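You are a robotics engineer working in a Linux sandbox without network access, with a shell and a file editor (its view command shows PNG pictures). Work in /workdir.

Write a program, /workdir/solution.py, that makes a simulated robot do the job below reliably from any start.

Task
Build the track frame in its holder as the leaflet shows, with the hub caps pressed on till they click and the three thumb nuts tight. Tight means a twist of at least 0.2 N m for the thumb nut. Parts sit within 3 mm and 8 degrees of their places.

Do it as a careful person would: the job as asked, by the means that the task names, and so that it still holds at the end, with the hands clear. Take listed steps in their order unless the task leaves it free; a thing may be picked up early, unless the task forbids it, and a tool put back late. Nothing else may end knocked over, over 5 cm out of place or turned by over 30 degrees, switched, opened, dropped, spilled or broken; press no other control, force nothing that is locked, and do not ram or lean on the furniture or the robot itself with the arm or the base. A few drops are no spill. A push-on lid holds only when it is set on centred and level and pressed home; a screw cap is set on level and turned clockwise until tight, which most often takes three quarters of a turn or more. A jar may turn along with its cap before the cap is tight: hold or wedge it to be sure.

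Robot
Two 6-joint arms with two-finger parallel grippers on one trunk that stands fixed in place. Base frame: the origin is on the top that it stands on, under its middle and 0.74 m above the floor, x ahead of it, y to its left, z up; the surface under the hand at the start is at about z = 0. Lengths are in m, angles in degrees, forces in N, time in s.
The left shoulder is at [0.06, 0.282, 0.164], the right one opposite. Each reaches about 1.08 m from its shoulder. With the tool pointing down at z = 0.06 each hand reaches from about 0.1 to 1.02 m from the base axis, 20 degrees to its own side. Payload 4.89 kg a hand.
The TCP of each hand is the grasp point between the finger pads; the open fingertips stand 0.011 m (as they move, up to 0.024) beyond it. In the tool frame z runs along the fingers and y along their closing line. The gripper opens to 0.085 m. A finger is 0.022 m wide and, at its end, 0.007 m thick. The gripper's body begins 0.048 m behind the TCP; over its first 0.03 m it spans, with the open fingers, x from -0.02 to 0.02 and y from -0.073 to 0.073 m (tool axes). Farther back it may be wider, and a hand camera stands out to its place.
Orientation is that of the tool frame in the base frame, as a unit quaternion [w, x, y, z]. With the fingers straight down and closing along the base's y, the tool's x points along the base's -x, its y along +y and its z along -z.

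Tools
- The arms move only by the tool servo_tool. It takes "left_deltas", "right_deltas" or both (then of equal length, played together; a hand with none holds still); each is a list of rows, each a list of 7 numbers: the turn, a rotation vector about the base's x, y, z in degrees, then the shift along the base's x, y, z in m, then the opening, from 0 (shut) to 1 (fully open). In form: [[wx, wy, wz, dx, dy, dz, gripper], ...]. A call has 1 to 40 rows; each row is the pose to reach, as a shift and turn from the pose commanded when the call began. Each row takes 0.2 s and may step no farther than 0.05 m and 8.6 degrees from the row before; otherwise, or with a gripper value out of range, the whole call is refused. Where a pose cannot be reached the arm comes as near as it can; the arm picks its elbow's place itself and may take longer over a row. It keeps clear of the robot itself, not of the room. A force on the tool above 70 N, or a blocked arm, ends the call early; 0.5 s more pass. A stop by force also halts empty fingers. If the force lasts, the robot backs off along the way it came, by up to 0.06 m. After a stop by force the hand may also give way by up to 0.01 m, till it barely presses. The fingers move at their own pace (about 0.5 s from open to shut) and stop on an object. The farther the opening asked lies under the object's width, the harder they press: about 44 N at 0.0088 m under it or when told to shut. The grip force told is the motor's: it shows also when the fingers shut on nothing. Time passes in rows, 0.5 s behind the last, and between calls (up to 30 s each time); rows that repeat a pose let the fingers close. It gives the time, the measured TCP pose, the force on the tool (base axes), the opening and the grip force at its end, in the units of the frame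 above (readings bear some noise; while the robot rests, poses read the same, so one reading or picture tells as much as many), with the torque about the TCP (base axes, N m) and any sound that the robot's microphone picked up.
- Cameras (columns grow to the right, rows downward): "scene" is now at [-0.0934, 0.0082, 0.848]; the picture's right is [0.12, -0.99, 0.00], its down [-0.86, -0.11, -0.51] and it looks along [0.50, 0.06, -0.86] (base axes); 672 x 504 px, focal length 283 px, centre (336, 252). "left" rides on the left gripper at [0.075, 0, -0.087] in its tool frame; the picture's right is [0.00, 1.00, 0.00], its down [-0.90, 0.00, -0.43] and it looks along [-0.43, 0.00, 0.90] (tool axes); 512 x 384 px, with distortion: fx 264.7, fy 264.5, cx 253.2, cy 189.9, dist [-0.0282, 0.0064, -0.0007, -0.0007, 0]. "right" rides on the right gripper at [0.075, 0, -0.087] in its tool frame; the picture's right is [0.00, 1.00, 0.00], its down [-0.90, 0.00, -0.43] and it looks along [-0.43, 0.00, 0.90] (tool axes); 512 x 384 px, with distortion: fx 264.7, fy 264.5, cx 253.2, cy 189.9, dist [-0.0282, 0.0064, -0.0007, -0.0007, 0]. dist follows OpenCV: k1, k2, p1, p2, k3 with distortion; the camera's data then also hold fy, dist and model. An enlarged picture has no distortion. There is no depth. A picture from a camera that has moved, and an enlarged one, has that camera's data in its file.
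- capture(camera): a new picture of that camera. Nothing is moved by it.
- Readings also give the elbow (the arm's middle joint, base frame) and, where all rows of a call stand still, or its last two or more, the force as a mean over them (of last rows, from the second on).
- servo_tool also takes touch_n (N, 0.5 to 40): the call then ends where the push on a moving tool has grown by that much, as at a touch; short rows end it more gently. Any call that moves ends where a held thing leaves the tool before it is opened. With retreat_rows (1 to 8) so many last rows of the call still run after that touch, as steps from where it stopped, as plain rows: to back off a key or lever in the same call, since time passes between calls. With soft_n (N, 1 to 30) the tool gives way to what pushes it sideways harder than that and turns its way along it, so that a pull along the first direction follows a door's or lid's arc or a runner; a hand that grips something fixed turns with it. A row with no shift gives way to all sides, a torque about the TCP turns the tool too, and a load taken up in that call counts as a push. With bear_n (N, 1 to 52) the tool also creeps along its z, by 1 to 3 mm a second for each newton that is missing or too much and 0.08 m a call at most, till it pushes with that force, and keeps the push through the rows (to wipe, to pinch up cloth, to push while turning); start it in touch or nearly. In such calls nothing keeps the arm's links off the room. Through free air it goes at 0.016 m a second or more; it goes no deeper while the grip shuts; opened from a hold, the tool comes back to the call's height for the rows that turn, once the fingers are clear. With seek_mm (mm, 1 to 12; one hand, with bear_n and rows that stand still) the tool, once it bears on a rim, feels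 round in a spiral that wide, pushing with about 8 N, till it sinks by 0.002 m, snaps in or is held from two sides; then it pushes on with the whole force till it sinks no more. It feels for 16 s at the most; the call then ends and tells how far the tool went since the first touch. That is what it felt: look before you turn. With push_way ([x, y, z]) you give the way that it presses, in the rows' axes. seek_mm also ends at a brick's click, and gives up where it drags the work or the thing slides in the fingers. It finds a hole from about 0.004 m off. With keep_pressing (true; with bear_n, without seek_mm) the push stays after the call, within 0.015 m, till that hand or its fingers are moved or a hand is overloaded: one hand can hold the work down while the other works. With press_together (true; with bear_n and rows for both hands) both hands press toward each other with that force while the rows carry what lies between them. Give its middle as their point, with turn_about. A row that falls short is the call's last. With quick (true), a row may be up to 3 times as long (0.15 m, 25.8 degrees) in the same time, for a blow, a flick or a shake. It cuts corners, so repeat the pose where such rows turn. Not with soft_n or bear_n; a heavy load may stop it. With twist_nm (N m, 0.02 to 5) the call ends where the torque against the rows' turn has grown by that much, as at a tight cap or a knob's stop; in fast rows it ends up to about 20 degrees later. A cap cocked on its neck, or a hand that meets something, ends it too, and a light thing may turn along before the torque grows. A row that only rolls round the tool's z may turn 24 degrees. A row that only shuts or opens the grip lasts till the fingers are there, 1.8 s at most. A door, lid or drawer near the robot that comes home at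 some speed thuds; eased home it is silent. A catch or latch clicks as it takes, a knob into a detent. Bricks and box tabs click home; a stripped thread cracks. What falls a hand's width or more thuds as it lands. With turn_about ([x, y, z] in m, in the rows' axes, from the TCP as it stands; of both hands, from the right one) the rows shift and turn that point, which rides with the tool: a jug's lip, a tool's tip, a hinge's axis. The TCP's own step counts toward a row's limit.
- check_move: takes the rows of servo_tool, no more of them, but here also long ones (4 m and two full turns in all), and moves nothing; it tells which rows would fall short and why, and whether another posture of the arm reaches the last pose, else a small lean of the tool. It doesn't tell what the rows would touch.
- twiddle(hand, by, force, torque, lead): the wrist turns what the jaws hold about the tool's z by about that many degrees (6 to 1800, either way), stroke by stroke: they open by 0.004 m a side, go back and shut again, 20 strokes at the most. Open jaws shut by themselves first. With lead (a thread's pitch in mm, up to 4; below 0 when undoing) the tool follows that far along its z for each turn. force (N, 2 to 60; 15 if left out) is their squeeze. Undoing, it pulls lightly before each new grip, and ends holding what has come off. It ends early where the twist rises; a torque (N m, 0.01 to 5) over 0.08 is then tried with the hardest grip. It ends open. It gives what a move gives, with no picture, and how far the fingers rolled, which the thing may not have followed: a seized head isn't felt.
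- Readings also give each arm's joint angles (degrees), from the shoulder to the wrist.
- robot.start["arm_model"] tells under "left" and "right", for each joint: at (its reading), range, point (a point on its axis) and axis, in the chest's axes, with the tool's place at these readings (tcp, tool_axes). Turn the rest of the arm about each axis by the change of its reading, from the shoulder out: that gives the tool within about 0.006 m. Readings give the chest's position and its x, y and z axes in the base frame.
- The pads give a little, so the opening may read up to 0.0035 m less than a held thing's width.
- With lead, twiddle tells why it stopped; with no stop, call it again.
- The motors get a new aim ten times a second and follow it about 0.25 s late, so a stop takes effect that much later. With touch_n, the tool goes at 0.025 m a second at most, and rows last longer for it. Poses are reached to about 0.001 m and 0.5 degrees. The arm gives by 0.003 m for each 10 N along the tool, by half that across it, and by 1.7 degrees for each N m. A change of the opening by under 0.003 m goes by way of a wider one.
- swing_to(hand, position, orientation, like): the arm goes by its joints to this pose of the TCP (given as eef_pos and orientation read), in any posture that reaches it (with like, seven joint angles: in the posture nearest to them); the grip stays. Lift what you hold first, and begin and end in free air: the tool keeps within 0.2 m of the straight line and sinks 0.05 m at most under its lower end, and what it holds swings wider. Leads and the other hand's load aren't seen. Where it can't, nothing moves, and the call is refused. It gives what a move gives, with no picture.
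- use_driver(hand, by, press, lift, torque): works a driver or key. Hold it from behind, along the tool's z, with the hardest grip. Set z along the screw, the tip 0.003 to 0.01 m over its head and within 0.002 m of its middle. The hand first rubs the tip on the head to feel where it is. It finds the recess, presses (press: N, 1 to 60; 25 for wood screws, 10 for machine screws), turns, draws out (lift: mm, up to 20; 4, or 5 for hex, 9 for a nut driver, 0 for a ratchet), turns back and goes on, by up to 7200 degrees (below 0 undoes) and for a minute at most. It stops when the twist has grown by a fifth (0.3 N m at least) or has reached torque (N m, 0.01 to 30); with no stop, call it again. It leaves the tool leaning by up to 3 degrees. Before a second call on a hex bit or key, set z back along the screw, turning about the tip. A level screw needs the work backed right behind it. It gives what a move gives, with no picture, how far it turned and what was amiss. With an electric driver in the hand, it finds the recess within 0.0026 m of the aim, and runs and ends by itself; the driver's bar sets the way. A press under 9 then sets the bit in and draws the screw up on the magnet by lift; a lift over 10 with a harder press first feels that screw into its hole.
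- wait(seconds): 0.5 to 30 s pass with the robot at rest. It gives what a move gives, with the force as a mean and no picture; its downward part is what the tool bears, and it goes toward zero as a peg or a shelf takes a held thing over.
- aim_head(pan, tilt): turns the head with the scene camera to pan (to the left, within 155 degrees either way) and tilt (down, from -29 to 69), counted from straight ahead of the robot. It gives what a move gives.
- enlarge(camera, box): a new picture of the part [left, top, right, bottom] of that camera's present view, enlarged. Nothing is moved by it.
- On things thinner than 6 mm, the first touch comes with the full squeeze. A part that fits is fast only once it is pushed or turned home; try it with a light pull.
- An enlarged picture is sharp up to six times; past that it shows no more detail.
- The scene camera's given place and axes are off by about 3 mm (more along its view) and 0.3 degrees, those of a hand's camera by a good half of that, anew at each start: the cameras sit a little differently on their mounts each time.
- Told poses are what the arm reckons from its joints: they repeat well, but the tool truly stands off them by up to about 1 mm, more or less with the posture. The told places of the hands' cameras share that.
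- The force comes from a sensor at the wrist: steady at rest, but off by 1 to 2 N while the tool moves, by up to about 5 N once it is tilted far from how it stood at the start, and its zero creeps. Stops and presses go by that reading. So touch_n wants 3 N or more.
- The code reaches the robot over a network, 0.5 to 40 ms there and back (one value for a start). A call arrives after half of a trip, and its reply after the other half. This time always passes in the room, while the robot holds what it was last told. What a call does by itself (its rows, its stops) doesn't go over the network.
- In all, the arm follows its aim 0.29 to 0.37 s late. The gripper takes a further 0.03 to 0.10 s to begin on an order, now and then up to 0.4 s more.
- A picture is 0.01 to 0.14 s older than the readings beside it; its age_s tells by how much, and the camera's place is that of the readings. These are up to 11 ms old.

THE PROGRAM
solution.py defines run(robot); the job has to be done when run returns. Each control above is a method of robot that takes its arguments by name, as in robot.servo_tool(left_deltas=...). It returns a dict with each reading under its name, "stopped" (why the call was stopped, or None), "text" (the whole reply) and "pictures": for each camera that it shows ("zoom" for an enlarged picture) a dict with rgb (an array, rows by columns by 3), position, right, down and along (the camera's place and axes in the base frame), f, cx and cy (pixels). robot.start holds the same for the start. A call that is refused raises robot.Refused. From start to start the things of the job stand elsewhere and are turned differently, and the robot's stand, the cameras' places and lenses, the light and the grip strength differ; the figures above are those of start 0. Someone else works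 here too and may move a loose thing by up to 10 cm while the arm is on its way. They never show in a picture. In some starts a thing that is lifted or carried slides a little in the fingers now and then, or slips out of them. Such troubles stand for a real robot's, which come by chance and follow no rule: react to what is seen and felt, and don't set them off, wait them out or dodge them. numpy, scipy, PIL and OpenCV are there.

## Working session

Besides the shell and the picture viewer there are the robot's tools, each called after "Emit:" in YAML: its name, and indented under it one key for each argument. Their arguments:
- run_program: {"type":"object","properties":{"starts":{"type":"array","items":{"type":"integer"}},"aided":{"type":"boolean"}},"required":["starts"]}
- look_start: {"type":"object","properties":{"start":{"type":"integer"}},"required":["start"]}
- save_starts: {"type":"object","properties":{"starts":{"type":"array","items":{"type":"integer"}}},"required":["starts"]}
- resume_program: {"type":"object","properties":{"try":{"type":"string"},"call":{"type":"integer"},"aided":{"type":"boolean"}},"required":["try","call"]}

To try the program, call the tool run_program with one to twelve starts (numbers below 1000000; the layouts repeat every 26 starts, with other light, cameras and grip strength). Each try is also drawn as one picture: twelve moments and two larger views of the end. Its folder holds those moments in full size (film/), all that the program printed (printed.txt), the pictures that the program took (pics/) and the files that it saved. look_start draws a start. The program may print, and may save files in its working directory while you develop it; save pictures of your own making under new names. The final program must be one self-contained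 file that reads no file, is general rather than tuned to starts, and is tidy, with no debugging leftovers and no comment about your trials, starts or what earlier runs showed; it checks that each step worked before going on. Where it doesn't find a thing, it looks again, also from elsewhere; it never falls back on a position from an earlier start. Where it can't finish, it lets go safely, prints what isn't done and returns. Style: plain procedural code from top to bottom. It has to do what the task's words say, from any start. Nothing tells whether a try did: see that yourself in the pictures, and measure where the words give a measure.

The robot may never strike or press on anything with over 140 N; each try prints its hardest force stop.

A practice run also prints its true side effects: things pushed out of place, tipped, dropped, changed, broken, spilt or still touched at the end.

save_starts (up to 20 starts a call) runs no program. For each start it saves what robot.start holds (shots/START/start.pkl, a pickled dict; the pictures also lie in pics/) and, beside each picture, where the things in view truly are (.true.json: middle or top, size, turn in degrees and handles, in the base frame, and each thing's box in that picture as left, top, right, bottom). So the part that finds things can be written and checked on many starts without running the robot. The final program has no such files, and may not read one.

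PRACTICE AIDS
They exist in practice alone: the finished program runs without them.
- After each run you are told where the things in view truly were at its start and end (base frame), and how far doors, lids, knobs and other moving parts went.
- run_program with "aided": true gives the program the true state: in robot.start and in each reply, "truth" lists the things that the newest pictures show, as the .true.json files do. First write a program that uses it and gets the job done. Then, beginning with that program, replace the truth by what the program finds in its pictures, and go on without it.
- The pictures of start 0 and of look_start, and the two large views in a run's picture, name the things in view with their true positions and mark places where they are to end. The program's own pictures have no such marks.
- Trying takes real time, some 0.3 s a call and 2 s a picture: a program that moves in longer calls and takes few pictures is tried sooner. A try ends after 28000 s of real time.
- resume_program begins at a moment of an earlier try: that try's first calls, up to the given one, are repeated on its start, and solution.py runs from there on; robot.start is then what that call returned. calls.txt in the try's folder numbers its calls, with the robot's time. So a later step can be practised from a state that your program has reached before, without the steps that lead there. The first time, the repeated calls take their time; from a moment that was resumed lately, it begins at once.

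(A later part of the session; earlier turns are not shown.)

```bash
cd /workdir/dev; cat p7_look.py
```

```text
# ---------------------------------------------------------------- looking

CAMERA_AT = np.array([0.075, 0, -0.087])
CAMERA_ALONG = unit((-0.43, 0, 0.9))


def as_view(picture):
    u, _, vt = np.linalg.svd(np.column_stack([picture[name] for name in ('right', 'down', 'along')]))
    view = dict(rgb=np.ascontiguousarray(picture['rgb']), eye=np.array(picture['position'], float), axes=u @ vt,
                f=picture['f'], centre=np.array([picture['cx'], picture['cy']]) - 0.5)
    if 'dist' in picture:
        lens, plain = (np.array([[view['f'], 0, view['centre'][0]], [0, fy, view['centre'][1]], [0, 0, 1]])
                       for fy in (picture['fy'], view['f']))
        view['rgb'] = cv2.undistort(view['rgb'], lens, np.array(picture['dist'], float), None, plain)
    return view


def hand_view(job, hand, position, axes):
    """The view that a hand's camera has at this pose of the tool, with a stale picture."""
    lens = job['lens'][hand]
    blocks = finger_boxes(float(reading(job, hand, 'finger_gap'))) + palm_boxes()[:1]
    return dict(lens, eye=position + axes @ lens['eye'], axes=axes @ lens['axes'],
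                blocks=[placed(box, position, axes) for box in blocks])


def look(job, camera, box=None):
    """A new view from a camera, of all that it sees or of a box in its picture."""
    if box is None:
        view = as_view(call(job, 'capture', camera=camera)['pictures'][camera])
    else:
        view = as_view(call(job, 'enlarge', camera=camera, box=[float(edge) for edge in box])['pictures']['zoom'])
    if camera == 'scene':
        return dict(view, eye=view['eye'] + job['mount'][camera])
    position, axes = measured(job, camera)
    return dict(view, eye=view['eye'] + axes @ job['mount'][camera], blocks=hand_view(job, camera, position, axes)['blocks'])


def look_at(job, hand, place, radius):
    """An enlarged view of a ball round this place."""
    view = hand_view(job, hand, *measured(job, hand))
    size = np.array(view['rgb'].shape[1::-1], float)
    half = size / size[1] * np.clip(view['f'] * radius / np.linalg.norm(place - view['eye']), size[1] / 12, size[1] / 2.1)
    middle = np.clip(project(view, place), half, size - half)
    return look(job, hand, (*(middle - half), *(middle + half)))


def hand_map(job, hand, tiles=1):
    """The map of what a hand's camera sees, from so many pictures each way."""
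    size = np.array(job['lens'][hand]['rgb'].shape[1::-1], float)
    boxes = [(*(size * 0.46 * corner), *(size * (0.46 * np.array(corner) + 0.54))) for corner in np.ndindex(2, 2)]
    return table_map([look(job, hand, box) for box in (boxes if tiles > 1 else [None])], robot_bodies(job, 0.003))


def scene_map(job, pan=0.0):
    """The map of what the head's camera sees, with both arms parked."""
    for hand in sorted(SIDE, key=lambda hand: hand != job['active']):
        park(job, hand)
    job['reply'] = call(job, 'aim_head', pan=pan, tilt=62)
    views = [look(job, 'scene')]
    size = np.array(views[0]['rgb'].shape[1::-1], float)
    for corner in [(u, v) for v in (-0.32, 0.06) for u in (-0.77, -0.26, 0.25)]:
        low = np.maximum(views[0]['centre'] + views[0]['f'] * np.array(corner), 0)
        views.append(look(job, 'scene', (*low, *np.minimum(low + views[0]['f'] * np.array((0.52, 0.39)), size))))
    return table_map(views, robot_bodies(job, 0.008))


def changes_since(job, chart):
    """Where the head's map differs from the one that is kept for comparison, but for what was fitted since."""
    rgb, fitted = job['before']
    now, before = (np.log(cv2.GaussianBlur(image, (0, 0), 1.0).astype(np.float32) + 12) for image in (chart['rgb'], rgb))
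    change = now - before
    change -= np.median(change[chart['table']][::9], 0)
    since = [part_points(part, 0.003) for part in job['parts'] if part.get('fitted', 0) > fitted]
    return (np.abs(change).max(2) > 0.3) & uncovered(chart, since)


def survey(job, keep=False):
    """Finds anew, with the head, what stands on the table. With keep, later surveys are compared with this one."""
    chart = scene_map(job)
    find_fixtures(job, chart)
    if not used_up(job, 'plate'):
        plate = find_plate(job, chart)
        job['parts'] = [part for part in job['parts'] if part['kind'] != 'plate'] + ([plate] if plate else [])
        if plate and not job['rests']:
            job['rests'] = [placed(box, plate['middle'], plate['axes']) for box in RESTS]
    job['unseen'] = under(table_box(job), -0.03) & WITHIN_REACH & (MAP_X > 0)
    job['unseen'] &= (np.hypot(MAP_X - 0.06, np.abs(MAP_Y) - 0.42) > 0.09) & ((MAP_X > 0.08) | (np.abs(MAP_Y) > 0.07))
    taken = [placed(HOLDER[0], *job['frame'])] + [part_solid(part) for part in job['parts'] if part['kind'] == 'plate']
    for box, margin in [(box, 0.016) for box in taken + job['rests']] + [(box, 0.062) for box in job['leaflet'][1:2]]:
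        job['unseen'] &= ~under(box, margin)
    update_parts(job, chart, None if keep else changes_since(job, chart))
    if keep:
        job['before'] = chart['rgb'], sum('fitted' in part for part in job['parts'])
    job['lost'] = False


def in_sight(job, hand, pose, points, margin):
    """Which of the points the hand's camera would see from this pose."""
    view = hand_view(job, hand, pose[:3], tool_axes(*pose[3:]))
    seen = inside(view, project(view, points), 25) & ((points - view['eye']) @ view['axes'][:, 2] > 0)
    seen &= np.linalg.norm((points - view['eye'])[:, :2], axis=1) < 1.2 * view['eye'][2]
    for middle, axes, half in view['blocks'] + job['leaflet'][:1] + HEAD_POST:
        seen &= ~hidden_by_box(view['eye'], points, (middle, axes, half + margin / 2))
    along = points + np.linspace(0, 0.7, 8)[:, None, None] * (view['eye'] - points)
    for link in arm_links(hand, pose)[:4] + arm_links(OTHER[hand], PARKED[OTHER[hand]])[:4]:
        seen &= (from_link(along, link) > margin).all(0)
    return seen


def go_to_see(job, hands, place, distance, points=None, unlike=None):
    """Takes one of the hands to where its camera sees the place and most of the points, from another side than
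    the eye unlike. Returns that hand, or None."""
    yaws, tilts = (grid.ravel() for grid in np.meshgrid(np.arange(-180.0, 180, 30), (-30.0, -15, 0, 20, 38, 54)))
    choices = []
    for hand, far in ((hand, far) for hand in hands for far in (distance, 1.35 * distance)):
        poses = np.column_stack([place - tool_axes(yaws, tilts) @ (CAMERA_AT + far * CAMERA_ALONG), yaws, tilts])
        for pose in poses[(room_at(job, hand, poses) > 0.012) & (poses[:, 2] > 0.065)]:
            seen = in_sight(job, hand, pose, np.vstack([place, place if points is None else points]), 0.016)
            back = tool_axes(*pose[3:]) @ -CAMERA_ALONG
            worth = seen.mean() + 0.3 * back[2] - far - 0.0005 * abs(wrap(pose[3] - aimed(job, hand)[3]))
            worth -= 0.25 * np.linalg.norm(place - base_of(hand))
            if unlike is not None:
                worth += min(angle_between(back, unit(unlike - place)), 45) / 60
            if seen[0]:
                choices.append((worth + 0.05 * (hand == job['active']), hand, pose))
    for _, hand, pose in sorted(choices, key=lambda choice: -choice[0])[:4]:
        if go(job, hand, pose) is None:
            return hand
    return None


def promise(job, part, kind):
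    """How likely a close look shows that a part is of this kind, which is lacking: over 1.1 is likely, under 0.5 not."""
    dropped = kind in job['dropped']
    if part['sure'] and surplus(job, part['kind']) <= 0:
        return 0.3 * (part['kind'] in alike(kind))
    return (part['score'] + 0.15 * (part['kind'] == kind) + 0.1 * (part['axes'][2, 2] > 0.9 or dropped)
            + 0.3 * (dropped and on_holder(job, part)))


def search(job, kind):
    """Looks with the hands, at doubtful parts and at what has not been seen, till no part of this kind is lacking."""
    from_frame = np.hypot(MAP_X - job['frame'][0][0], MAP_Y - job['frame'][0][1])
    for _ in range(40):
        if kind == 'plate' or not lacking(job, kind):
            break
        depth = cv2.distanceTransform(job['unseen'].view(np.uint8), cv2.DIST_L2, 5)
        doubts = [(promise(job, part, kind), part) for part in loose_round_parts(job)
                  if not part['examined'] and not (part['sure'] and part['kind'] == kind)]
        worth, part = max(doubts, key=lambda doubt: doubt[0], default=(-1, None))
        if worth >= (1.1 if depth.max() >= 24 else 0.5 if depth.max() >= 6 else 0):
            hand = go_to_see(job, SIDE, part['middle'], 0.19)
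            part['examined'] = True
            if hand:
                examine(job, hand, part)
        elif depth.max() >= 6:
            spot = np.unravel_index((np.minimum(depth, 45) - 60 * from_frame - 99 * (depth < 5)).argmax(), MAP_SIZE)
            away = np.hypot(MAP_X - MAP_X[spot], MAP_Y - MAP_Y[spot])
            near = (job['unseen'] & (away < 0.25))[::20, ::20]
            points = np.column_stack([MAP_X[::20, ::20][near], MAP_Y[::20, ::20][near], np.full(near.sum(), MAP_Z)])
            hand = go_to_see(job, SIDE, np.array([MAP_X[spot], MAP_Y[spot], MAP_Z]), 0.27, points)
            if hand:
                update_parts(job, hand_map(job, hand, 2))
            job['unseen'] &= away > 0.035
        else:
            break
    for part in loose_round_parts(job):
        if on_holder(job, part) and not part['sure'] and part['kind'] != 'nut' and not lacking(job, kind):
            forget(job, part)


def fit_standing(job, views, part, kind):
    """The fit of a part of this kind that stands at about the part's place; one that was dropped may be head down."""
    shape, pixel = PARTS[kind], project(views[0], part['middle'])
    grounds = {ground_under(job, part['middle'] + 0.014 * heading(yaw)) for yaw in (0, 90, 180, 270)}
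    ways = [np.eye(3)] + [DOWN] * (kind in job['dropped'] and not shape['either_way'])
    fits = []
    for ground, axes in ((ground, axes) for ground in grounds for axes in ways):
        start = onto_level(views[0], pixel, ground + shape['height'] / 2 * MM)
        start, _ = best_place(views, shape, start, axes, LEVEL * 0.018, 0.0006)
        fit = fit_body(views, shape, start, axes, np.diag((0.001, 0.001, 0.0003)), LEVEL * 0.7)
        fits.append(dict(fit, kind=kind, axes=axes))
    return max(fits, key=lambda fit: fit['share'])


def fit_any_way(views, middle, kinds, span):
    """The best fit of a round part of one of these kinds, from views of two sides. Most likely it lies on its side."""
    heights = np.linspace(-1, 1, 130)
    leaning = np.sqrt(1 - heights ** 2)[:, None] * np.array([heading(137.5 * k) for k in range(130)]) + heights[:, None] * UP
    lying = np.array([heading(yaw) for yaw in range(0, 360, 10)])
    fits = []
    for kind, group in ((kind, group) for kind in kinds for group in (leaning, lying)):
        shape = PARTS[kind]
        tries = [(*best_place(views, shape, middle, axes_along(axis), np.eye(3) * span, span / 14), axes_along(axis))
                 for axis in group[:len(group) // (1 + shape['either_way'])]]
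        for start, _, own in sorted(tries, key=lambda found: -found[1])[:6]:
            fit = fit_body(views, shape, start, own, np.eye(3) * 0.002, own.T[:2] * 10, (2.0, 1.5, 1.0, 0.7, 0.5, 0.35, 0.3))
            fits.append(dict(fit, kind=kind))
    best = max(fits, key=lambda fit: fit['share'] - 4 / np.sqrt(fit['count'] + 1) + 0.03 * (abs(fit['axes'][2, 2]) < 0.07))
    axis = best['axes'][:, 2] * (np.sign(best['axes'][2, 2] + 1e-9) if PARTS[best['kind']]['either_way'] else 1)
    return dict(best, axes=axes_along(axis))


def fit_plate(job, hand, plate):
    """The plate's place from its holes, on its rests or off them."""
    views = [look(job, hand), look_at(job, hand, plate['middle'], 0.07)]
    fits = []
    for level in (plate['middle'][2], 0.003, 0.009, 0.015):
        start = onto_level(views[0], project(views[0], plate['middle']), level)
        start, _ = best_place(views[:1], PARTS['plate'], start, plate['axes'], LEVEL * 0.014, 0.0008)
        fits.append(fit_body(views, PARTS['plate'], start, plate['axes'], np.eye(3) * 0.003, np.eye(3) * 2,
                             (3.0, 2.0, 1.5, 1.0, 0.7, 0.5, 0.35)))
    return dict(max(fits, key=lambda fit: fit['share']), kind='plate')


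def colour_fits(view, part):
    """Whether a part has the colour of its kind in a view, glare aside. A shiny sleeve may show any."""
    hull = cv2.convexHull(np.round(project(view, part_points(part, -0.001))).astype(np.int32))
    pixels = view['rgb'][cv2.fillConvexPoly(np.zeros(view['rgb'].shape[:2], np.uint8), hull, 1) > 0]
    logs = np.log(pixels[pixels.max(1) < 245] + 12.0)
    red, green = (logs[:, :2] - logs[:, 2:]).T
    warm = red > 0.5
    colour = 'dark' if warm.sum() <= 0.35 * len(warm) else 'yellow' if np.median(green[warm] / red[warm]) > 0.4 else 'red'
    return part['kind'] in COLOURED[colour] + ['sleeve']


def identify(job, hand, part, chart):
    """The fit of whatever round part is at this part's place, or None. One that does not stand is seen from two sides."""
    radius = PARTS[part['kind']]['radius'] * MM + 0.024
    views = [look_at(job, hand, part['middle'], radius)]
    others = [kind for kind in PARTS if kind not in ('plate', part['kind']) and not used_up(job, kind)]
    for kinds in ([] if used_up(job, part['kind']) else [part['kind']], others):
        fits = [fit_standing(job, views, part, kind) for kind in kinds]
        fits = [fit for fit in fits if fit['share'] > (0.76 if kinds is others else 0.7) and fit['count'] > 60
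                and colour_fits(views[0], fit) and (kinds is not others or overlapping(fit, part))]
        if fits:
            return max(fits, key=lambda fit: fit['share'])
    if cover(chart, chart['table'] | chart['wood'], part)[0] > 0.9 and part['kind'] != 'sleeve':
        return None
    if go_to_see(job, [hand], part['middle'], 0.19, unlike=views[0]['eye']):
        views.append(look_at(job, hand, part['middle'], radius))
    kinds = [kind for kind in alike(part['kind']) if not used_up(job, kind) and (kind == part['kind'] or lacking(job, kind))]
    fit = fit_any_way(views, part['middle'], kinds, 0.016) if kinds else None
    return fit if fit and fit['share'] > 0.55 and colour_fits(views[0], fit) else None


def examine(job, hand, part):
    """Takes a close look at a loose part and at what stands round it. Returns whether the part is there."""
    chart = hand_map(job, hand)
    fit = fit_plate(job, hand, part) if part['kind'] == 'plate' else identify(job, hand, part, chart)
    there = fit is not None and fit['share'] > 0.5 and not any(
        'fitted' in other and other['kind'] == fit['kind'] and not apart(other, fit) for other in job['parts'])
    if there:
        part.update(kind=fit['kind'], middle=fit['middle'], axes=fit['axes'], score=2.0, sure=True, examined=True)
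    else:
        dismiss(job, part)
    update_parts(job, chart, keep=part)
    return there


def fit_pins(job, wide, close):
    """The frame's fit in a wide and a close view from a camera that may sit some mm off, most of all along its view."""
    middle, axes = job['frame']
    for view, span, grain, lifts in ((wide, 0.016, 0.0007, np.arange(-14, 15, 2.0)), (close, 0.003, 0.0003, np.arange(-4, 4.1, 0.5))):
        tries = [best_place([view], PINS, middle + UP * lift * MM, axes, LEVEL * span, grain) for lift in lifts]
        middle = max(tries, key=lambda found: found[1])[0]
        fit = fit_body([view], PINS, middle, axes, np.eye(3) * 0.002, [UP], np.array((2.0, 1.5, 1.0, 1.0)) * grain / MM)
        middle, axes = fit['middle'], fit['axes'] if view is wide else axes
    return dict(fit, axes=axes)


def calibrate(job, hand):
    """Looks at the frame's pins from three sides: that tells where the frame is and how the camera sits."""
    seen, yaws, tools = [], [], []
    for yaw in (-90.0, 0.0, 90.0, 45.0, -45.0, 135.0, -135.0):
        if len(seen) == 3 or go(job, hand, np.array([*frame_point(job, (0, 0), 115), yaw, 0])):
            continue
        fit = fit_pins(job, look(job, hand), look_at(job, hand, frame_point(job, (0, 0), 52), 0.055))
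        if fit['share'] > 0.42:
            seen.append(fit['middle'])
            yaws.append(yaw_of(fit['axes'] @ job['frame'][1].T))
            tools.append(measured(job, hand)[1])
    if len(seen) < 2:
        return False
    rows = np.vstack([np.hstack([LEVEL.T, -axes]) for axes in tools])
    solution = np.linalg.lstsq(rows, np.concatenate(seen), rcond=None)[0]
    job['frame'] = np.array([*solution[:2], 0]), turn(UP, np.mean(yaws)) @ job['frame'][1]
    job['mount'][hand] = job['mount'][hand] + solution[2:]
    return True
```

```bash
cd /workdir/dev; cat p8_grasp.py
```

```text
# ---------------------------------------------------------------- picking up and setting down
# A held part has its 'grip' (middle and axes in the tool's frame), the fingers' 'gap' and its 'points'.

TILTS = (-35.0, 55.0)
LOOK_BACK = 0.07


def upright_tilt(axis):
    """The tilt of the tool at which an axis, given in the tool's frame, points up."""
    return float(np.degrees(np.arctan2(axis[0], -axis[2])))


def possible_tilt(tilt):
    return TILTS[0] - 5 < wrap(tilt) < TILTS[1] + 5


def grasp_choices(part):
    """Ways to grasp a part, as rows of the pose, the part's width, the opening and a cost.

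    Best is a grasp along the part's axis. Next comes one from which it can be set down upright, then lying.
    """
    shape, plate, rows = PARTS[part['kind']], part['kind'] == 'plate', []
    half = (shape['height'] - shape['tip']) / 2 * MM
    for axis in [part['axes'][:, 2] * sign for sign in (1, -1) if sign == 1 or shape['either_way'] and part['axes'][2, 2] < 0.3]:
        centre = part['middle'] + axis * shape['tip'] / 2 * MM
        own = yaw_of(part['axes']) + 90 if plate else np.degrees(np.arctan2(axis[1], axis[0]))
        for yaw in np.concatenate([[own, own + 180], [] if plate else np.arange(-180.0, 180, 10)]):
            ahead, aside, up = axis @ turn(UP, yaw)
            lean = np.degrees(np.arctan2(ahead, up))
            if abs(aside) > (0.35 if plate else 0.14) or abs(aside) > 0.03 and abs(up) < 0.8:
                continue
            for tilt in {float(np.clip(np.round(lean, 1), *TILTS)), -35.0, -24.0, -12.0, 0.0, 12.0, 24.0, 35.0, 45.0, 55.0}:
                left = wrap(tilt - lean)
                cost = (0 if abs(left) < 2 else 1 + abs(left) / 100 if possible_tilt(left)
                        else 2.5 if possible_tilt(left + 90) or possible_tilt(left - 90) else 3.5)
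                if plate and abs(left) > 25:
                    continue
                for off, more in ((22, 0), (-22, 0.02)) if plate else ((0, 0), (4, 0.2), (-4, 0.2), (8, 0.35), (-8, 0.35)):
                    for depth, worse in ((half, 0), (0.6 * half, 0.2), (0.2 * half, 0.4), (-0.1 * half, 0.6))[:3 + plate]:
                        rows.append((*centre, yaw, tilt, off * MM, depth, shape['grip'] * MM, cost + more + worse + 2 * abs(aside)))
    if not plate and abs(part['axes'][2, 2]) < 0.2:
        own = np.degrees(np.arctan2(part['axes'][1, 2], part['axes'][0, 2]))
        rows += [(*part['middle'], own + yaw, tilt, 0, 0.6 * shape['radius'] * MM, shape['height'] * MM, 3 + abs(tilt) / 100)
                 for yaw in (90, -90) for tilt in (0, -20, 20, 35)]
    if not rows:
        return np.zeros((0, 8))
    rows = np.array(rows)
    beyond = np.array([tip_beyond(width) for width in rows[:, 7]]) - rows[:, 6]
    axes = tool_axes(rows[:, 3], rows[:, 4])
    rows[:, :3] -= axes[:, :, 0] * rows[:, 5:6] + axes[:, :, 2] * beyond[:, None]
    tips = rows[:, 2] + axes[:, 2, 2] * (beyond + rows[:, 6]) - 0.011 * np.abs(axes[:, 2, 0])
    rows = rows[tips > 0.001]
    return np.vstack([np.column_stack([rows[:, :5], rows[:, 7], rows[:, 7] + play, rows[:, 8] + worse])
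                      for play, worse in ((0.016, 0), (0.007, 0.25))])


def alike_grasps(one, other):
    """Whether two grasps (hand, pose) are much the same."""
    return one[0] == other[0] and np.abs(wrap(one[1] - other[1])[3:]).max() <= 25


def best_grasps(job, part):
    """A few grasps that have room, the best first: (cost, hand, pose, width, opening)."""
    choices, found = grasp_choices(part), []
    for cost in np.unique(np.round(choices[:, 7], 1)):
        if found and cost > min(grasp[0] for grasp in found):
            break
        level = choices[np.round(choices[:, 7], 1) == cost]
        for hand, (width, gap) in ((hand, pair) for hand in SIDE for pair in np.unique(level[:, 5:7], axis=0)):
            rows = level[(level[:, 5] == width) & (level[:, 6] == gap)]
            room = room_at(job, hand, rows[:, :5], gap, part)
            for back, opening, less in ((0, width, 0), (0.03, gap, 0), (LOOK_BACK, gap, 0.006)):
                rows, room = rows[room > 0.0012], room[room > 0.0012]
                if len(rows):
                    room = np.minimum(room, room_at(job, hand, backed(rows[:, :5], back), opening, part) - less)
            far = np.linalg.norm(part['middle'] - base_of(hand)) + 0.8 * part.get('tried by', []).count(hand)
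            for row, free in zip(rows[room > 0.0012], room[room > 0.0012]):
                effort = 0.06 * (hand != job['active']) + max(far - 0.55, 0) + 0.0006 * abs(wrap(row[3] - aimed(job, hand)[3]))
                effort += 0.4 * sum(alike_grasps((hand, row[:5]), failed) for failed in part.get('failed grasps', []))
                found.append((row[7] + 60 * max(0.008 - free, 0) + effort, hand, row[:5], width, gap))
    found.sort(key=lambda grasp: grasp[0])
    few = []
    for grasp in found:
        if len(few) < 4 and not any(alike_grasps(grasp[1:3], other[1:3]) for other in few):
            few.append(grasp)
    return few


def reach_over(job, part):
    """Takes a hand to a little short of its grasp on the part. Returns the hand, the grasp's pose and width, or None."""
    for _, hand, pose, width, gap in best_grasps(job, part):
        job['gap'][hand] = gap
        if go(job, hand, backed(pose, LOOK_BACK)) is None:
            return hand, pose, width
    return None


def hold(job, hand, part, middle, axes):
    """Notes where the part sits in the hand."""
    position, tool = measured(job, hand)
    part.update(middle=middle, axes=axes, grip=((middle - position) @ tool, tool.T @ axes))
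    part.update(gap=float(reading(job, hand, 'finger_gap')), points=(part_points(part) - position) @ tool)
    job['load'][hand] = part


def still_held(job, hand):
    """Whether the hand still has its load. If not, the part has to be found again."""
    part = job['load'][hand]
    if part and ('left the tool' in (job['reply']['stopped'] or '') or reading(job, hand, 'finger_gap') < 0.45 * part['gap']):
        job['load'][hand], job['lost'] = None, True
        job['gap'][hand] = float(reading(job, hand, 'finger_gap')) + 0.004
        job['dropped'].add(part['kind'])
        job['barren'] = []
        forget(job, part)
    return job['load'][hand] is not None


def pick_up(job, part):
    """Looks at the part from close by, grasps it and lifts it. Returns the hand that holds it, or None."""
    kind, ready = part['kind'], reach_over(job, part)
    hand = ready[0] if ready else go_to_see(job, SIDE, part['middle'], 0.19)
    if hand is None or not examine(job, hand, part) or part['kind'] != kind:
        return None
    ready = reach_over(job, part)
    if ready is None:
        return None
    hand, pose, width = ready
    drive(job, hand, line(aimed(job, hand), backed(pose, 0.035)))
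    drive(job, hand, line(aimed(job, hand), pose, 0.005), touch_n=7)
    opening = job['gap'][hand]
    gap = set_gap(job, hand, 0) if np.linalg.norm(measured(job, hand)[0] - pose[:3]) < 0.003 else opening
    if 0.72 * width - 0.001 < gap < width + 0.004:
        position, tool = measured(job, hand)
        axes = part['axes']
        if kind != 'plate' and abs(axes[:, 2] @ tool[:, 1]) < 0.7:
            axis = unit(axes[:, 2] - tool[:, 1] * (axes[:, 2] @ tool[:, 1]))
            flip = PARTS[kind]['either_way'] and not possible_tilt(upright_tilt(axis @ tool))
            axes = axes_along(-axis if flip else axis)
        hold(job, hand, part, part['middle'] - tool[:, 1] * ((part['middle'] - position) @ tool[:, 1]), axes)
        shift(job, hand, UP * 0.012)
        return hand if still_held(job, hand) else None
    set_gap(job, hand, opening)
    drive(job, hand, line(aimed(job, hand), backed(pose, LOOK_BACK), 0.02))
    part['failed grasps'] = part.get('failed grasps', []) + [(hand, pose)]
    part['misses'] = part.get('misses', 0) + (gap < 0.5 * width)
    if part['misses'] >= 3:
        dismiss(job, part)
    return None


def let_go(job, hand, play, back=0.06):
    """Opens the hand by play and draws it back along the fingers. Returns the part that it held."""
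    part = job['load'][hand]
    position, tool = measured(job, hand)
    part.update(middle=position + tool @ part['grip'][0], axes=tool @ part['grip'][1], examined=False, score=0.8)
    job['gap'][hand], job['load'][hand] = part['gap'] + play, None
    drive(job, hand, [np.concatenate([position, aimed(job, hand)[3:]])] * 3)
    back_off(job, hand, back)
    return part


def free_spots(job, hand, radius):
    """Places on the bare table within easy reach of the hand, those with room and near the hand first."""
    x, y = MAP_X[::20, ::20], MAP_Y[::20, ::20]
    far = np.hypot(x - base_of(hand)[0], y - base_of(hand)[1])
    good = (under(table_box(job), -0.08) & ~job['unseen'])[::20, ::20] & (far > 0.32) & (far < 0.68) & (x > 0.18)
    good &= np.hypot(x - base_of(OTHER[hand])[0], y - base_of(OTHER[hand])[1]) > 0.3
    spots = np.column_stack([x[good], y[good], np.zeros(good.sum())])
    solids = fixed_solids(job) + [part_solid(part) for part in job['parts'] if part is not job['load'][hand]]
    room = np.min([from_solid(spots, solid) for solid in solids], 0) - radius
    cost = np.linalg.norm(spots - aimed(job, hand)[:3], axis=1) + 12 * np.maximum(0.055 - room, 0)
    return spots[room > 0.012][np.argsort(cost[room > 0.012])]


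def set_down(job, hand):
    """Sets the held part on a free spot: upright if the wrist can turn it so, else on its side."""
    part = job['load'][hand]
    shape, axis = PARTS[part['kind']], part['grip'][1][:, 2]
    ways = [upright_tilt(axis) + more for more in ((0, 180, 90, -90) if shape['either_way'] else (0, 90, -90, 180))]
    tilt = 0.0 if abs(axis[1]) > 0.7 else next(float(np.clip(wrap(way), *TILTS)) for way in ways if possible_tilt(way))
    yaws = aimed(job, hand)[3] + np.array((0, 30, -30, 60, -60, 90, -90, 120, -120, 150, -150, 180.0))
    axes = tool_axes(yaws, np.full(len(yaws), tilt))
    height = max(-(part['points'] @ axes[0][2]).min(), 0.001 - (tool_points(part['gap'])[0] @ axes[0][2]).min())
    for spot in free_spots(job, hand, shape.get('radius', 112) * MM)[:60:2]:
        poses = np.column_stack([(spot - axes @ part['grip'][0])[:, :2], np.full(len(yaws), height), yaws, np.full(len(yaws), tilt)])
        room = np.min([room_at(job, hand, moved(poses, UP * 0.002), part['gap'] + 0.014), room_at(job, hand, moved(poses, UP * 0.02)),
                       room_at(job, hand, backed(poses, 0.06), part['gap'] + 0.014)], 0)
        for pose in poses[room > 0.008][:1]:
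            stopped = go(job, hand, moved(pose, UP * 0.02))
            if not stopped:
                drive(job, hand, line(aimed(job, hand), moved(pose, -UP * 0.001), 0.003), touch_n=4)
            if not still_held(job, hand):
                return
            if not stopped:
                let_go(job, hand, 0.014)
                return
```

```bash
cd /workdir/dev; cat p9_fit.py; cat zz_debug.py drop.py
```

```text
# ---------------------------------------------------------------- fitting the parts

HOVER = 0.069  # m: the height of a part's foot as it is carried over the pins
NUT_RESTS, TIPS_ON_NUT = 57, 53  # mm: the heights of a nut's foot on the thread's start, and of the fingertips that turn it
SNUG, TIGHT = 0.11, 0.22  # N m


def held_foot(part):
    """The held part's foot in the tool's frame."""
    middle, axes = part['grip']
    return middle - axes[:, 2] * PARTS[part['kind']]['height'] / 2 * MM


def foot_now(job, hand):
    position, tool = measured(job, hand)
    return position + tool @ held_foot(job['load'][hand])


def held_straight(part):
    axis = part['grip'][1][:, 2]
    return abs(axis[1]) < 0.1 and abs(upright_tilt(axis)) < (26 if part['kind'] == 'plate' else 10)


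def standing_at(part, foot, yaws):
    """The poses, one for each yaw, that stand the held part upright with its foot at this place."""
    yaws = np.asarray(yaws, float)
    tilts = np.full(yaws.shape, upright_tilt(part['grip'][1][:, 2]))
    return np.concatenate([foot - tool_axes(yaws, tilts) @ held_foot(part), np.stack([yaws, tilts], -1)], -1)


def fitting_yaw(job, hand, foot, frame_axes):
    """The yaw at which to fit the held part, and how far the fingers may then open; None if there is no room."""
    part = job['load'][hand]
    spin = yaw_of(frame_axes) - yaw_of(tool_axes(0.0, upright_tilt(part['grip'][1][:, 2])) @ part['grip'][1])
    facing = posture(hand, standing_at(part, foot, [0.0]))['facing'][0]
    yaws = {'plate': [spin], 'sprocket': spin + np.arange(0, 360, 60), 'nut': [facing + 150]}.get(part['kind'], np.arange(0, 360, 7.5))
    poses, best = standing_at(part, foot, wrap(np.array(yaws))), None
    for play in (0.010, 0.0055):
        room = np.min([room_at(job, hand, backed(poses, back), part['gap'] + play) for back in (0, 0.025, 0.06)], 0)
        worth = np.minimum(room, 0.004) + 0.2 * play - 6e-6 * np.abs(wrap(poses[:, 3] - aimed(job, hand)[3]))
        if room[worth.argmax()] > -0.001 and (best is None or worth.max() > best[0]):
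            best = worth.max(), poses[worth.argmax(), 3], play
    return best and best[1:]


def see_load(job, hand):
    """Measures how the part sits in the hand, where it may have slid. Returns whether it was made out."""
    part = job['load'][hand]
    shape, (position, tool) = PARTS[part['kind']], measured(job, hand)
    middle, axes = position + tool @ part['grip'][0], tool @ part['grip'][1]
    if part['kind'] == 'plate':
        views, turns = [look(job, hand), look_at(job, hand, middle, 0.05)], tool.T * ((1,), (2,), (1,))
    else:
        views, turns = [look_at(job, hand, middle, shape['radius'] * MM + 0.012)], tool.T[:2] * ((0.7,), (3,))
    shifts = tool.T * ((0.001,), (0.0005,), (0.0015,))
    start, _ = best_place(views, shape, middle, axes, tool.T[:2] * ((0.003,), (0.001,)), 0.0003)
    fit = fit_body(views, shape, start, axes, shifts, turns)
    if fit['share'] < 0.7:
        tries = [(*best_place(views, shape, middle, own, tool.T * ((0.012,), (0.001,), (0.012,)), 0.0005), own)
                 for own in (turn(tool[:, 1], lean) @ axes for lean in range(-40, 41, 4))]
        fits = [fit_body(views, shape, start, own, shifts, turns) for start, _, own in sorted(tries, key=lambda found: -found[1])[:4]]
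        fit = max([dict(fit, share=fit['share'] + 0.05)] + fits, key=lambda found: found['share'])
    if part['kind'] == 'sprocket':
        fits = [fit_body(views, HEX_BORE, fit['middle'], fit['axes'] @ turn(UP, spin), shifts * 0.2, [fit['axes'][:, 2] * 6])
                for spin in range(0, 60, 6)]
        fit = dict(fit, axes=max(fits, key=lambda found: found['share'])['axes'])
    if fit['share'] > 0.45:
        hold(job, hand, part, fit['middle'], fit['axes'])
    return fit['share'] > 0.45


def see_pins(job, hand, pin):
    """The frame's place and axes as this hand sees them by the pin, or by all pins for the plate."""
    origin, axes = job['frame']
    if pin in PIN_TOPS:
        top = frame_point(job, pin, PIN_TOPS[pin])
        views = [look_at(job, hand, top, 0.012)]
        start, _ = best_place(views, PIN, top, axes, LEVEL * 0.002, 0.0002)
        fit = fit_body(views, PIN, start, axes, LEVEL * 0.001, (), (0.5, 0.35, 0.3))
        fit['middle'] = fit['middle'] - top + origin
    else:
        views = [look(job, hand), look_at(job, hand, frame_point(job, (0, 0), 52), 0.06)]
        for view in views:
            view['blocks'] = view['blocks'] + [part_solid(job['load'][hand])]
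        fit = fit_body(views, PINS, origin, axes, LEVEL * 0.001, [UP * 0.3], (1.5, 1.0, 0.7, 0.5, 0.35))
    return (fit['middle'], fit['axes']) if fit['share'] > 0.5 else (origin, axes)


def lower_onto(job, hand, place, yaw, top, seat):
    """Slides the held part down its pin, feeling for the hole where it misses. Returns whether it got down."""
    part = job['load'][hand]
    kind, wheel = part['kind'], part['kind'] in ('idler', 'sprocket')
    above, entered, home = (standing_at(part, place + UP * z * MM, yaw) for z in (top + 2.5, max(39 if wheel else top - 3, seat), seat - 2))
    level = standing_at(part, place + UP * HOVER, yaw)
    for leg in (line(aimed(job, hand), level, 0.02), line(level, above, 0.02)):
        if drive(job, hand, leg):
            return False
        mend_aim(job, hand)
    if kind == 'plate':
        entered = standing_at(part, place + UP * 0.047, yaw)
    drive(job, hand, np.vstack([line(above, entered, 0.0012), line(entered, home, 0.004)]), touch_n=8 if kind == 'nut' else 14)
    for attempt in range(4):
        if not still_held(job, hand):
            return False
        foot = foot_now(job, hand)
        if foot[2] < (seat + (1.7 if kind == 'nut' else 2.5)) * MM or attempt == 3:
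            break
        if kind == 'sprocket' and foot[2] < 0.044 and attempt != 1:
            sweeps = np.concatenate([np.arange(0, 12, 1.5), np.arange(12, -12, -1.5), np.arange(-12, 1, 1.5)]) * (1 + attempt)
            for some in np.array_split(sweeps, 8):
                drive(job, hand, standing_at(part, foot_now(job, hand), yaw + some), bear_n=8)
                if foot_now(job, hand)[2] < foot[2] - 0.002:
                    break
        drive(job, hand, [aimed(job, hand)] * 2, bear_n=10, seek_mm=4)
    return foot[2] < (seat + (1.7 if kind == 'nut' else 2.5)) * MM and np.linalg.norm((foot - place)[:2]) < 0.005


def is_seated(job, hand, part, place, seat):
    """Looks whether the part that was just let go sits at its height on its pin."""
    shape = PARTS[part['kind']]
    middle = place + UP * (seat + shape['height'] / 2) * MM
    axes = job['frame'][1]
    views = [look_at(job, hand, middle, shape.get('radius', 70) * MM + 0.012)]
    start, _ = best_place(views, shape, middle, axes, np.diag((0.0006, 0.0006, 0.002)), 0.0003)
    fit = fit_body(views, shape, start, axes, np.diag((0.0004, 0.0004, 0.002)), np.eye(3) * 0.5 if part['kind'] == 'plate' else ())
    part.update(middle=middle, axes=axes)
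    if fit['share'] > 0.5 and abs(fit['middle'][2] - middle[2]) < 0.0022:
        return True
    if part['kind'] == 'plate':
        fit = fit_plate(job, hand, part)
    else:
        if go_to_see(job, [hand], middle, 0.19, unlike=views[0]['eye']):
            views.append(look_at(job, hand, middle, shape['radius'] * MM + 0.024))
        fit = fit_any_way(views, middle + UP * 0.008, [part['kind']], 0.016)
    if fit['share'] > 0.45 and np.linalg.norm(fit['middle'] - middle) < 0.0028 and angle_between(fit['axes'][:, 2], UP) < 7:
        return True
    part.update(middle=fit['middle'], axes=fit['axes'])
    job['dropped'].add(part['kind'])
    return False


def press_cap(job, hand, cap):
    """Presses the cap home with the shut fingers. Returns whether it has clicked."""
    top = cap['middle'] + UP * PARTS['cap']['height'] / 2 * MM
    pose = np.array([*(top + UP * tip_beyond(0)), aimed(job, hand)[3], 0])
    job['gap'][hand] = 0
    if go(job, hand, moved(pose, UP * 0.012)) is None:
        drive(job, hand, line(aimed(job, hand), moved(pose, -UP * 0.004), 0.003), touch_n=5)
        for force in (20, 35, 50):
            drive(job, hand, [aimed(job, hand)] * 5, bear_n=force)
            if 'snap' in job['sounds'] or 'click' in job['sounds']:
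                break
        drive(job, hand, line(aimed(job, hand), moved(pose, UP * 0.045), 0.02))
    return 'snap' in job['sounds'] or 'click' in job['sounds']


def rolled(pose, degrees, step, sink=0.0):
    """Poses that roll the hand clockwise about its fingers, and sink as a thread does."""
    count = int(np.ceil(abs(degrees) / step))
    return pose + np.arange(1, count + 1)[:, None] / count * np.array([0, 0, -sink, -degrees, 0])


def wind_back(job, hand, start):
    """Opens the fingers round a nut and turns the hand back to where its strokes start."""
    set_gap(job, hand, 0.034)
    drive(job, hand, line(aimed(job, hand), np.array([*start[:3], aimed(job, hand)[3], 0])))
    back = (start[3] - aimed(job, hand)[3]) % 360
    if 5 < back < 340:
        drive(job, hand, rolled(aimed(job, hand), -back, 23))
    mend_aim(job, hand)


def screw_down(job, hand):
    """Runs the held nut down its stud and tightens it, stroke by stroke. Returns whether it then bears the twist asked for.

    The quick strokes run to their end, with the fingers slipping on a snug nut, since a stop would turn the hand back.
    """
    nut, foot, yaw = job['load'][hand], foot_now(job, hand), aimed(job, hand)[3]
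    first = standing_at(nut, foot, yaw - np.linspace(8, 296, 37))
    drive(job, hand, moved(first, -UP * np.linspace(0.0003, 0.0012, 37)[:, None]), twist_nm=0.15)
    if not still_held(job, hand):
        return False
    start = np.array([*foot_now(job, hand)[:2], TIPS_ON_NUT * MM + tip_beyond(nut['gap']), yaw, 0])
    let_go(job, hand, 0.008, 0.0)
    idle, snug, tight = [], 0, False
    for stroke in range(24):
        wind_back(job, hand, start)
        idle.append(reading(job, hand, 'moment')[2])
        if set_gap(job, hand, 0) < 0.0235:
            break
        if snug < 4 and stroke < 23:
            drive(job, hand, rolled(aimed(job, hand), 299, 23, 0.0006))
            snug += reading(job, hand, 'moment')[2] - np.mean(idle) > SNUG
            continue
        snug, tight = 2, 'torque' in (drive(job, hand, rolled(aimed(job, hand), 40, 1), twist_nm=TIGHT) or '')
        if tight:
            break
    set_gap(job, hand, 0.036)
    back_off(job, hand, 0.05)
    return tight


def fit_on(job, hand, pin, seat):
    """Takes the held part to its pin and fits it. Returns whether it is in place; the hand may still hold it if not."""
    part = job['load'][hand]
    kind, frame = part['kind'], job['frame']
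    if not held_straight(part):
        return False
    part['tried by'], job['sounds'] = part.get('tried by', []) + [hand], ''
    for _ in range(3):
        place = frame_point(job, pin, 0)
        way = fitting_yaw(job, hand, place + UP * seat * MM, frame[1])
        if way is None:
            return False
        aside = frame[1][:, 0] * 0.058 if kind == 'plate' else heading(way[0]) * (PARTS[kind]['radius'] + 4) * MM
        stopped = go(job, hand, standing_at(part, place + aside + UP * HOVER, way[0]))
        if not still_held(job, hand) or stopped or not see_load(job, hand):
            return False
        frame = see_pins(job, hand, pin)
        place = frame[0] + frame[1] @ np.array([*pin, 0]) * MM
        exact = fitting_yaw(job, hand, place + UP * seat * MM, frame[1])
        if exact is None or not held_straight(part):
            return False
        if abs(wrap(exact[0] - way[0])) > 40:
            continue
        if lower_onto(job, hand, place, exact[0], PIN_TOPS.get(pin, 60), NUT_RESTS if kind == 'nut' else seat):
            break
        if still_held(job, hand):
            shift(job, hand, UP * max(HOVER - foot_now(job, hand)[2], 0.002), 0.008)
        if not still_held(job, hand):
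            return False
    else:
        return False
    if kind == 'nut':
        part['fast'] = screw_down(job, hand)
    else:
        let_go(job, hand, exact[1])
    if not any(part is other for other in job['parts']) or not is_seated(job, hand, part, place, seat):
        return False
    if kind == 'cap':
        part['fast'] = press_cap(job, hand, part)
    part['fitted'] = 1 + sum('fitted' in other for other in job['parts'])
    return True


# ---------------------------------------------------------------- the job

def next_part(job, kind):
    """The loose part of this kind to take next: one that has strayed onto the holder, else the one that stands freest."""
    choices = []
    for part in (part for part in loose_parts(job) if part['kind'] == kind):
        solids = STAND + [part_solid(other) for other in loose_parts(job) if other is not part]
        room = min(from_solid(part['middle'], solid) for solid in solids)
        near = 0.4 * np.linalg.norm(part['middle'] - base_of(job['active']))
        cost = near + 20 * max(0.06 - room, 0) + (not part['sure']) + 2 * part.get('failures', 0) - 5 * on_holder(job, part)
        choices.append((cost, part))
    return min(choices, key=lambda choice: choice[0], default=(0, None))[1]


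def make_room(job, part):
    """Moves the nearest loose part, if there is one close by, away from a part that is hard to grasp."""
    gaps = [(from_solid(other['middle'], part_solid(part)) - PARTS[other['kind']]['radius'] * MM, other)
            for other in loose_round_parts(job) if other is not part]
    gap, other = min(gaps, key=lambda pair: pair[0], default=(1.0, None))
    hand = pick_up(job, other) if gap < 0.05 else None
    if hand:
        set_down(job, hand)


def do_step(job, kind, pin, seat):
    """Fits a part of this kind on its pin, whatever it takes to find it and stand it up. Returns whether it did."""
    fruitless = 0
    for _ in range(16):
        if any(job['load'].values()) or fruitless > 2:
            break
        if job['lost'] and lacking(job, kind):
            survey(job)
        search(job, kind)
        part = next_part(job, kind)
        hand = part and pick_up(job, part)
        if part is None:
            job.update(lost=True, barren=[])
            fruitless += 1
        elif hand is None:
            part['failures'] = part.get('failures', 0) + 1
            if part['failures'] >= 2 and any(part is other for other in job['parts']):
                make_room(job, part)
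        elif fit_on(job, hand, pin, seat):
            return True
        elif job['load'][hand]:
            set_down(job, hand)
    return False


def get_bearings(job):
    """Finds the frame, and by its pins how the three cameras sit. Returns whether that worked."""
    for pan in (0.0, 12.0, -12.0):
        chart = scene_map(job, pan)
        job['frame'] = seen = find_frame(chart)
        if seen is not None:
            find_fixtures(job, chart)
            if all(calibrate(job, hand) or calibrate(job, hand) for hand in SIDE):
                job['mount']['scene'] = job['frame'][0] - seen[0]
                return True
    return False


def new_job(robot):
    job = dict(robot=robot, reply=robot.start, aim={}, readings={}, lens={}, active='left', lost=False,
               gap=dict.fromkeys(SIDE, FULL_GAP), load=dict.fromkeys(SIDE), mount={name: np.zeros(3) for name in (*SIDE, 'scene')},
               frame=None, room=STAND, leaflet=[], board=[], rests=[], parts=[], barren=[], dropped=set(), sounds='')
    for hand in SIDE:
        lose_aim(job, hand)
        view, (position, tool) = as_view(robot.start['pictures'][hand]), measured(job, hand)
        job['lens'][hand] = dict(view, eye=(view['eye'] - position) @ tool, axes=tool.T @ view['axes'])
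    return job


def run(robot):
    job, left = new_job(robot), list(STEPS)
    try:
        if get_bearings(job):
            survey(job, keep=True)
            while left and do_step(job, *left[0]):
                if left.pop(0)[0] == 'plate':
                    survey(job, keep=True)
    except robot.Refused as refusal:
        print('The robot refused a move:', refusal)
    for hand in sorted(SIDE, key=lambda hand: hand != job['active']):
        if still_held(job, hand):
            set_down(job, hand)
        park(job, hand)
    faults = [f'{kind} at {pin} not fitted' for kind, pin, _ in left]
    faults += [f"a {part['kind']} is not fast" for part in job['parts'] if 'fitted' in part and not part.get('fast', True)]
    print('Not done: ' + '; '.join(faults) if faults else 'The track frame is built.')


# ======== development only ========
import pickle, time, traceback
_LOG=open('log.txt','w'); _REC=[]; _J={}
def _say(*a):
    j=_J.get('job'); t=j['reply'].get('clock',0) if j else 0
    print('%6.1f'%t,'#%d'%len(_REC),*a,file=_LOG,flush=True)
def _mm(v): return np.round(np.asarray(v,float)*1000,1).tolist()
def _p(part): return '%s%s%s'%(part['kind'],_mm(part['middle']),'' if part['axes'][2,2]>.997 else np.round(part['axes'][:,2],2).tolist())+('' if part.get('sure',1) else '?')
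def _wrap(name,show):
    f=globals()[name]
    def g(*a,**k):
        t=time.process_time(); r=f(*a,**k)
        try:
            s=show(r,*a,**k)
            if s is not None: _say(name,s,'cpu%.1f'%(time.process_time()-t) if time.process_time()-t>3 else '')
        except Exception as e: _say(name,'showfail',repr(e))
        return r
    globals()[name]=g
class _Robot:
    def __init__(s,r): s._r=r; s.start=r.start; s.Refused=r.Refused
    def __getattr__(s,name):
        f=getattr(s._r,name)
        def g(**k):
            r=f(**k); q={x:y for x,y in r.items() if x not in('pictures','arm_model')}
            q['pictures']={c:{x:y for x,y in p.items() if x!='rgb'} for c,p in r.get('pictures',{}).items()}
            _REC.append((name,k,q))
            if r.get('heard'): _say('SOUND',name,r['heard'])
            return r
        return g
def _drv(r,job,hand,poses,**o):
    if r or o or len(poses)==13 and job['gap'][hand]==0 and not job['load'][hand]: return '%s %s %s F%s M%s g%.1f %s %s'%(hand[0],o,_mm(measured(job,hand)[0]),reading(job,hand,'force').tolist(),reading(job,hand,'moment').tolist(),1e3*reading(job,hand,'finger_gap'),'foot%s'%_mm(foot_now(job,hand)-job['frame'][0]) if job['load'][hand] else 'yaw%.0f'%aimed(job,hand)[3],(r or '')[:90])
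_wrap('drive',_drv)
_wrap('travel',lambda r,job,hand,goal:'%s %s %s'%(hand[0],np.round(goal,3).tolist(),r) if r else None)
_wrap('calibrate',lambda r,job,hand:'%s %s mount%s frame%s yaw%.2f'%(hand,r,_mm(job['mount'][hand]),_mm(job['frame'][0]),yaw_of(job['frame'][1])))
def missing_kinds(job): return [k for k in PARTS if lacking(job,k)]
_wrap('survey',lambda r,job,**k:'missing%s '%missing_kinds(job)+' '.join(_p(p) for p in loose_parts(job)))
_wrap('go_to_see',lambda r,job,hands,place,*a,**k:'%s %s %s'%(r,_mm(place),r and np.round(aimed(job,r),2).tolist()))
_wrap('update_parts',lambda r,job,*a,**k:'n%d missing%s unsure %s'%(len(job['parts']),missing_kinds(job),[_p(p) for p in loose_parts(job) if not p['sure']]) if missing_kinds(job) or len(job['parts'])!=18 else None)
_wrap('fit_standing',lambda r,job,views,part,kind:'%s share%.2f n%d moved%s'%(_p(r),r['share'],r['count'],_mm(r['middle']-part['middle'])))
_wrap('fit_any_way',lambda r,*a:'%s share%.2f n%d'%(_p(r),r['share'],r['count']))
_wrap('fit_plate',lambda r,*a:'%s yaw%.2f share%.2f n%d'%(_p(r),yaw_of(r['axes']),r['share'],r['count']))
_wrap('reach_over',lambda r,job,part:'%s %s'%(_p(part),r and (r[0],np.round(r[1],3).tolist(),round(job['gap'][r[0]],3))))
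_wrap('pick_up',lambda r,job,part:'%s %s %s'%(part['kind'],r,r and (_mm(part['grip'][0]),'gap%.1f'%(part['gap']*1e3))))
_LAST={}
_fb=fit_body
def fit_body(*a,**k):
    _LAST['fit']=r=_fb(*a,**k); return r
_wrap('see_load',lambda r,job,hand:'%s grip%s axis%s share%.2f gap%.1f'%(r,_mm(job['load'][hand]['grip'][0]),np.round(np.degrees(job['load'][hand]['grip'][1][:2,2]),1).tolist(),_LAST['fit']['share'],1e3*job['load'][hand]['gap']))
_wrap('see_pins',lambda r,job,hand,pin:'%s d%s yaw%.2f share%.2f n%d'%(pin,_mm(r[0]-job['frame'][0]),yaw_of(r[1]),_LAST['fit']['share'],_LAST['fit']['count']))
_wrap('fitting_yaw',lambda r,*a:'None' if r is None else None)
_wrap('is_seated',lambda r,job,hand,part,place,seat:'%s d%s share%.2f'%(r,_mm(_LAST['fit']['middle']-place-UP*(seat+PARTS[part['kind']]['height']/2)*MM),_LAST['fit']['share']))
_wrap('examine',lambda r,job,hand,part:None if r else 'DISMISSED '+_p(part)); _wrap('make_room',lambda r,*a:'')
_wrap('press_cap',lambda r,*a:str(r)); _wrap('screw_down',lambda r,*a:str(r)); _wrap('set_down',lambda r,job,hand:str(job['load'][hand] is None))
_wrap('do_step',lambda r,job,*a:'%s %s ================'%(a,r))
def _dump(job,tag):
    import gzip
    j={k:v for k,v in job.items() if k not in('robot','before','lens','reply')}; j['reply']={k:v for k,v in job['reply'].items() if k!='pictures'}
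    j['lens']={h:{k:(v if k!='rgb' else np.zeros_like(v)) for k,v in l.items() if k in('rgb','eye','axes','f','centre')} for h,l in job['lens'].items()}
    _JOBS[len(_REC),tag]=gzip.compress(pickle.dumps(j),1)
_JOBS={}
def _pre(name):
    f=globals()[name]
    def g(job,*a,**k):
        _dump(job,name); return f(job,*a,**k)
    globals()[name]=g
for _n in ('pick_up','fit_on','set_down','examine','survey'): _pre(_n)
_nj=new_job
def new_job(robot):
    _J['job']=j=_nj(robot); return j
_run=run
def run(robot):
    try: _run(_Robot(robot))
    except Exception:
        _say(traceback.format_exc()); print(traceback.format_exc()[-600:])
    finally:
        s=dict(robot.start); pickle.dump((s,_REC),open('rec.pkl','wb')); pickle.dump(_JOBS,open('jobs.pkl','wb'))

# forced drops, to practise the recovery
_RNG=None; _DROP={'n':0,'step0':0,'per':{}}
P_DROP=0.3
_tr=travel
def travel(job,hand,goal):
    global _RNG
    part=job['load'][hand]
    if _RNG is None: _RNG=np.random.default_rng(int(abs(job['robot'].start['pictures']['scene']['position'][0])*1e6))
    key=sum('fitted' in p for p in job['parts'])
    if part and _DROP['per'].get(key,0)<1 and np.linalg.norm(goal[:2]-aimed(job,hand)[:2])>0.04 and _RNG.uniform()<(0.5 if part['kind'] in('plate','cap','nut') else P_DROP):
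        legs=route(job,hand,np.array(goal,float))
        if legs:
            _DROP['per'][key]=1
            poses=np.vstack(legs); k=int(_RNG.integers(1,len(poses)+1))
            for leg in legs:
                if k<=0: break
                if k>len(leg)-1 and leg is not legs[-1]:
                    drive(job,hand,leg); k-=len(leg); k=max(k,1); continue
                some=leg[:min(k+3,len(leg))]; some=np.vstack([some]+[some[-1]]*3)
                n=0
                real=job['robot']
                class R:
                    def servo_tool(s,**a):
                        for r in a[hand+'_deltas'][k-1:]: r[6]=min((part['gap']+0.02)/FULL_GAP,1)
                        return real.servo_tool(**a)
                job['robot']=R(); drive(job,hand,some[:40]); job['robot']=real
                break
            _say('FORCED DROP',part['kind'],_mm(measured(job,hand)[0]-job['frame'][0]))
            job['reply']['stopped']='the held thing left the tool'
            return job['reply']['stopped']
    return _tr(job,hand,goal)
_ds=do_step
def do_step(job,*a):
    _DROP['step0']=len(_REC); return _ds(job,*a)
_cl=call
def call(job,tool,**a):
    if len(_REC)-_DROP['step0']>330: raise RuntimeError('step too long')
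    return _cl(job,tool,**a)
```

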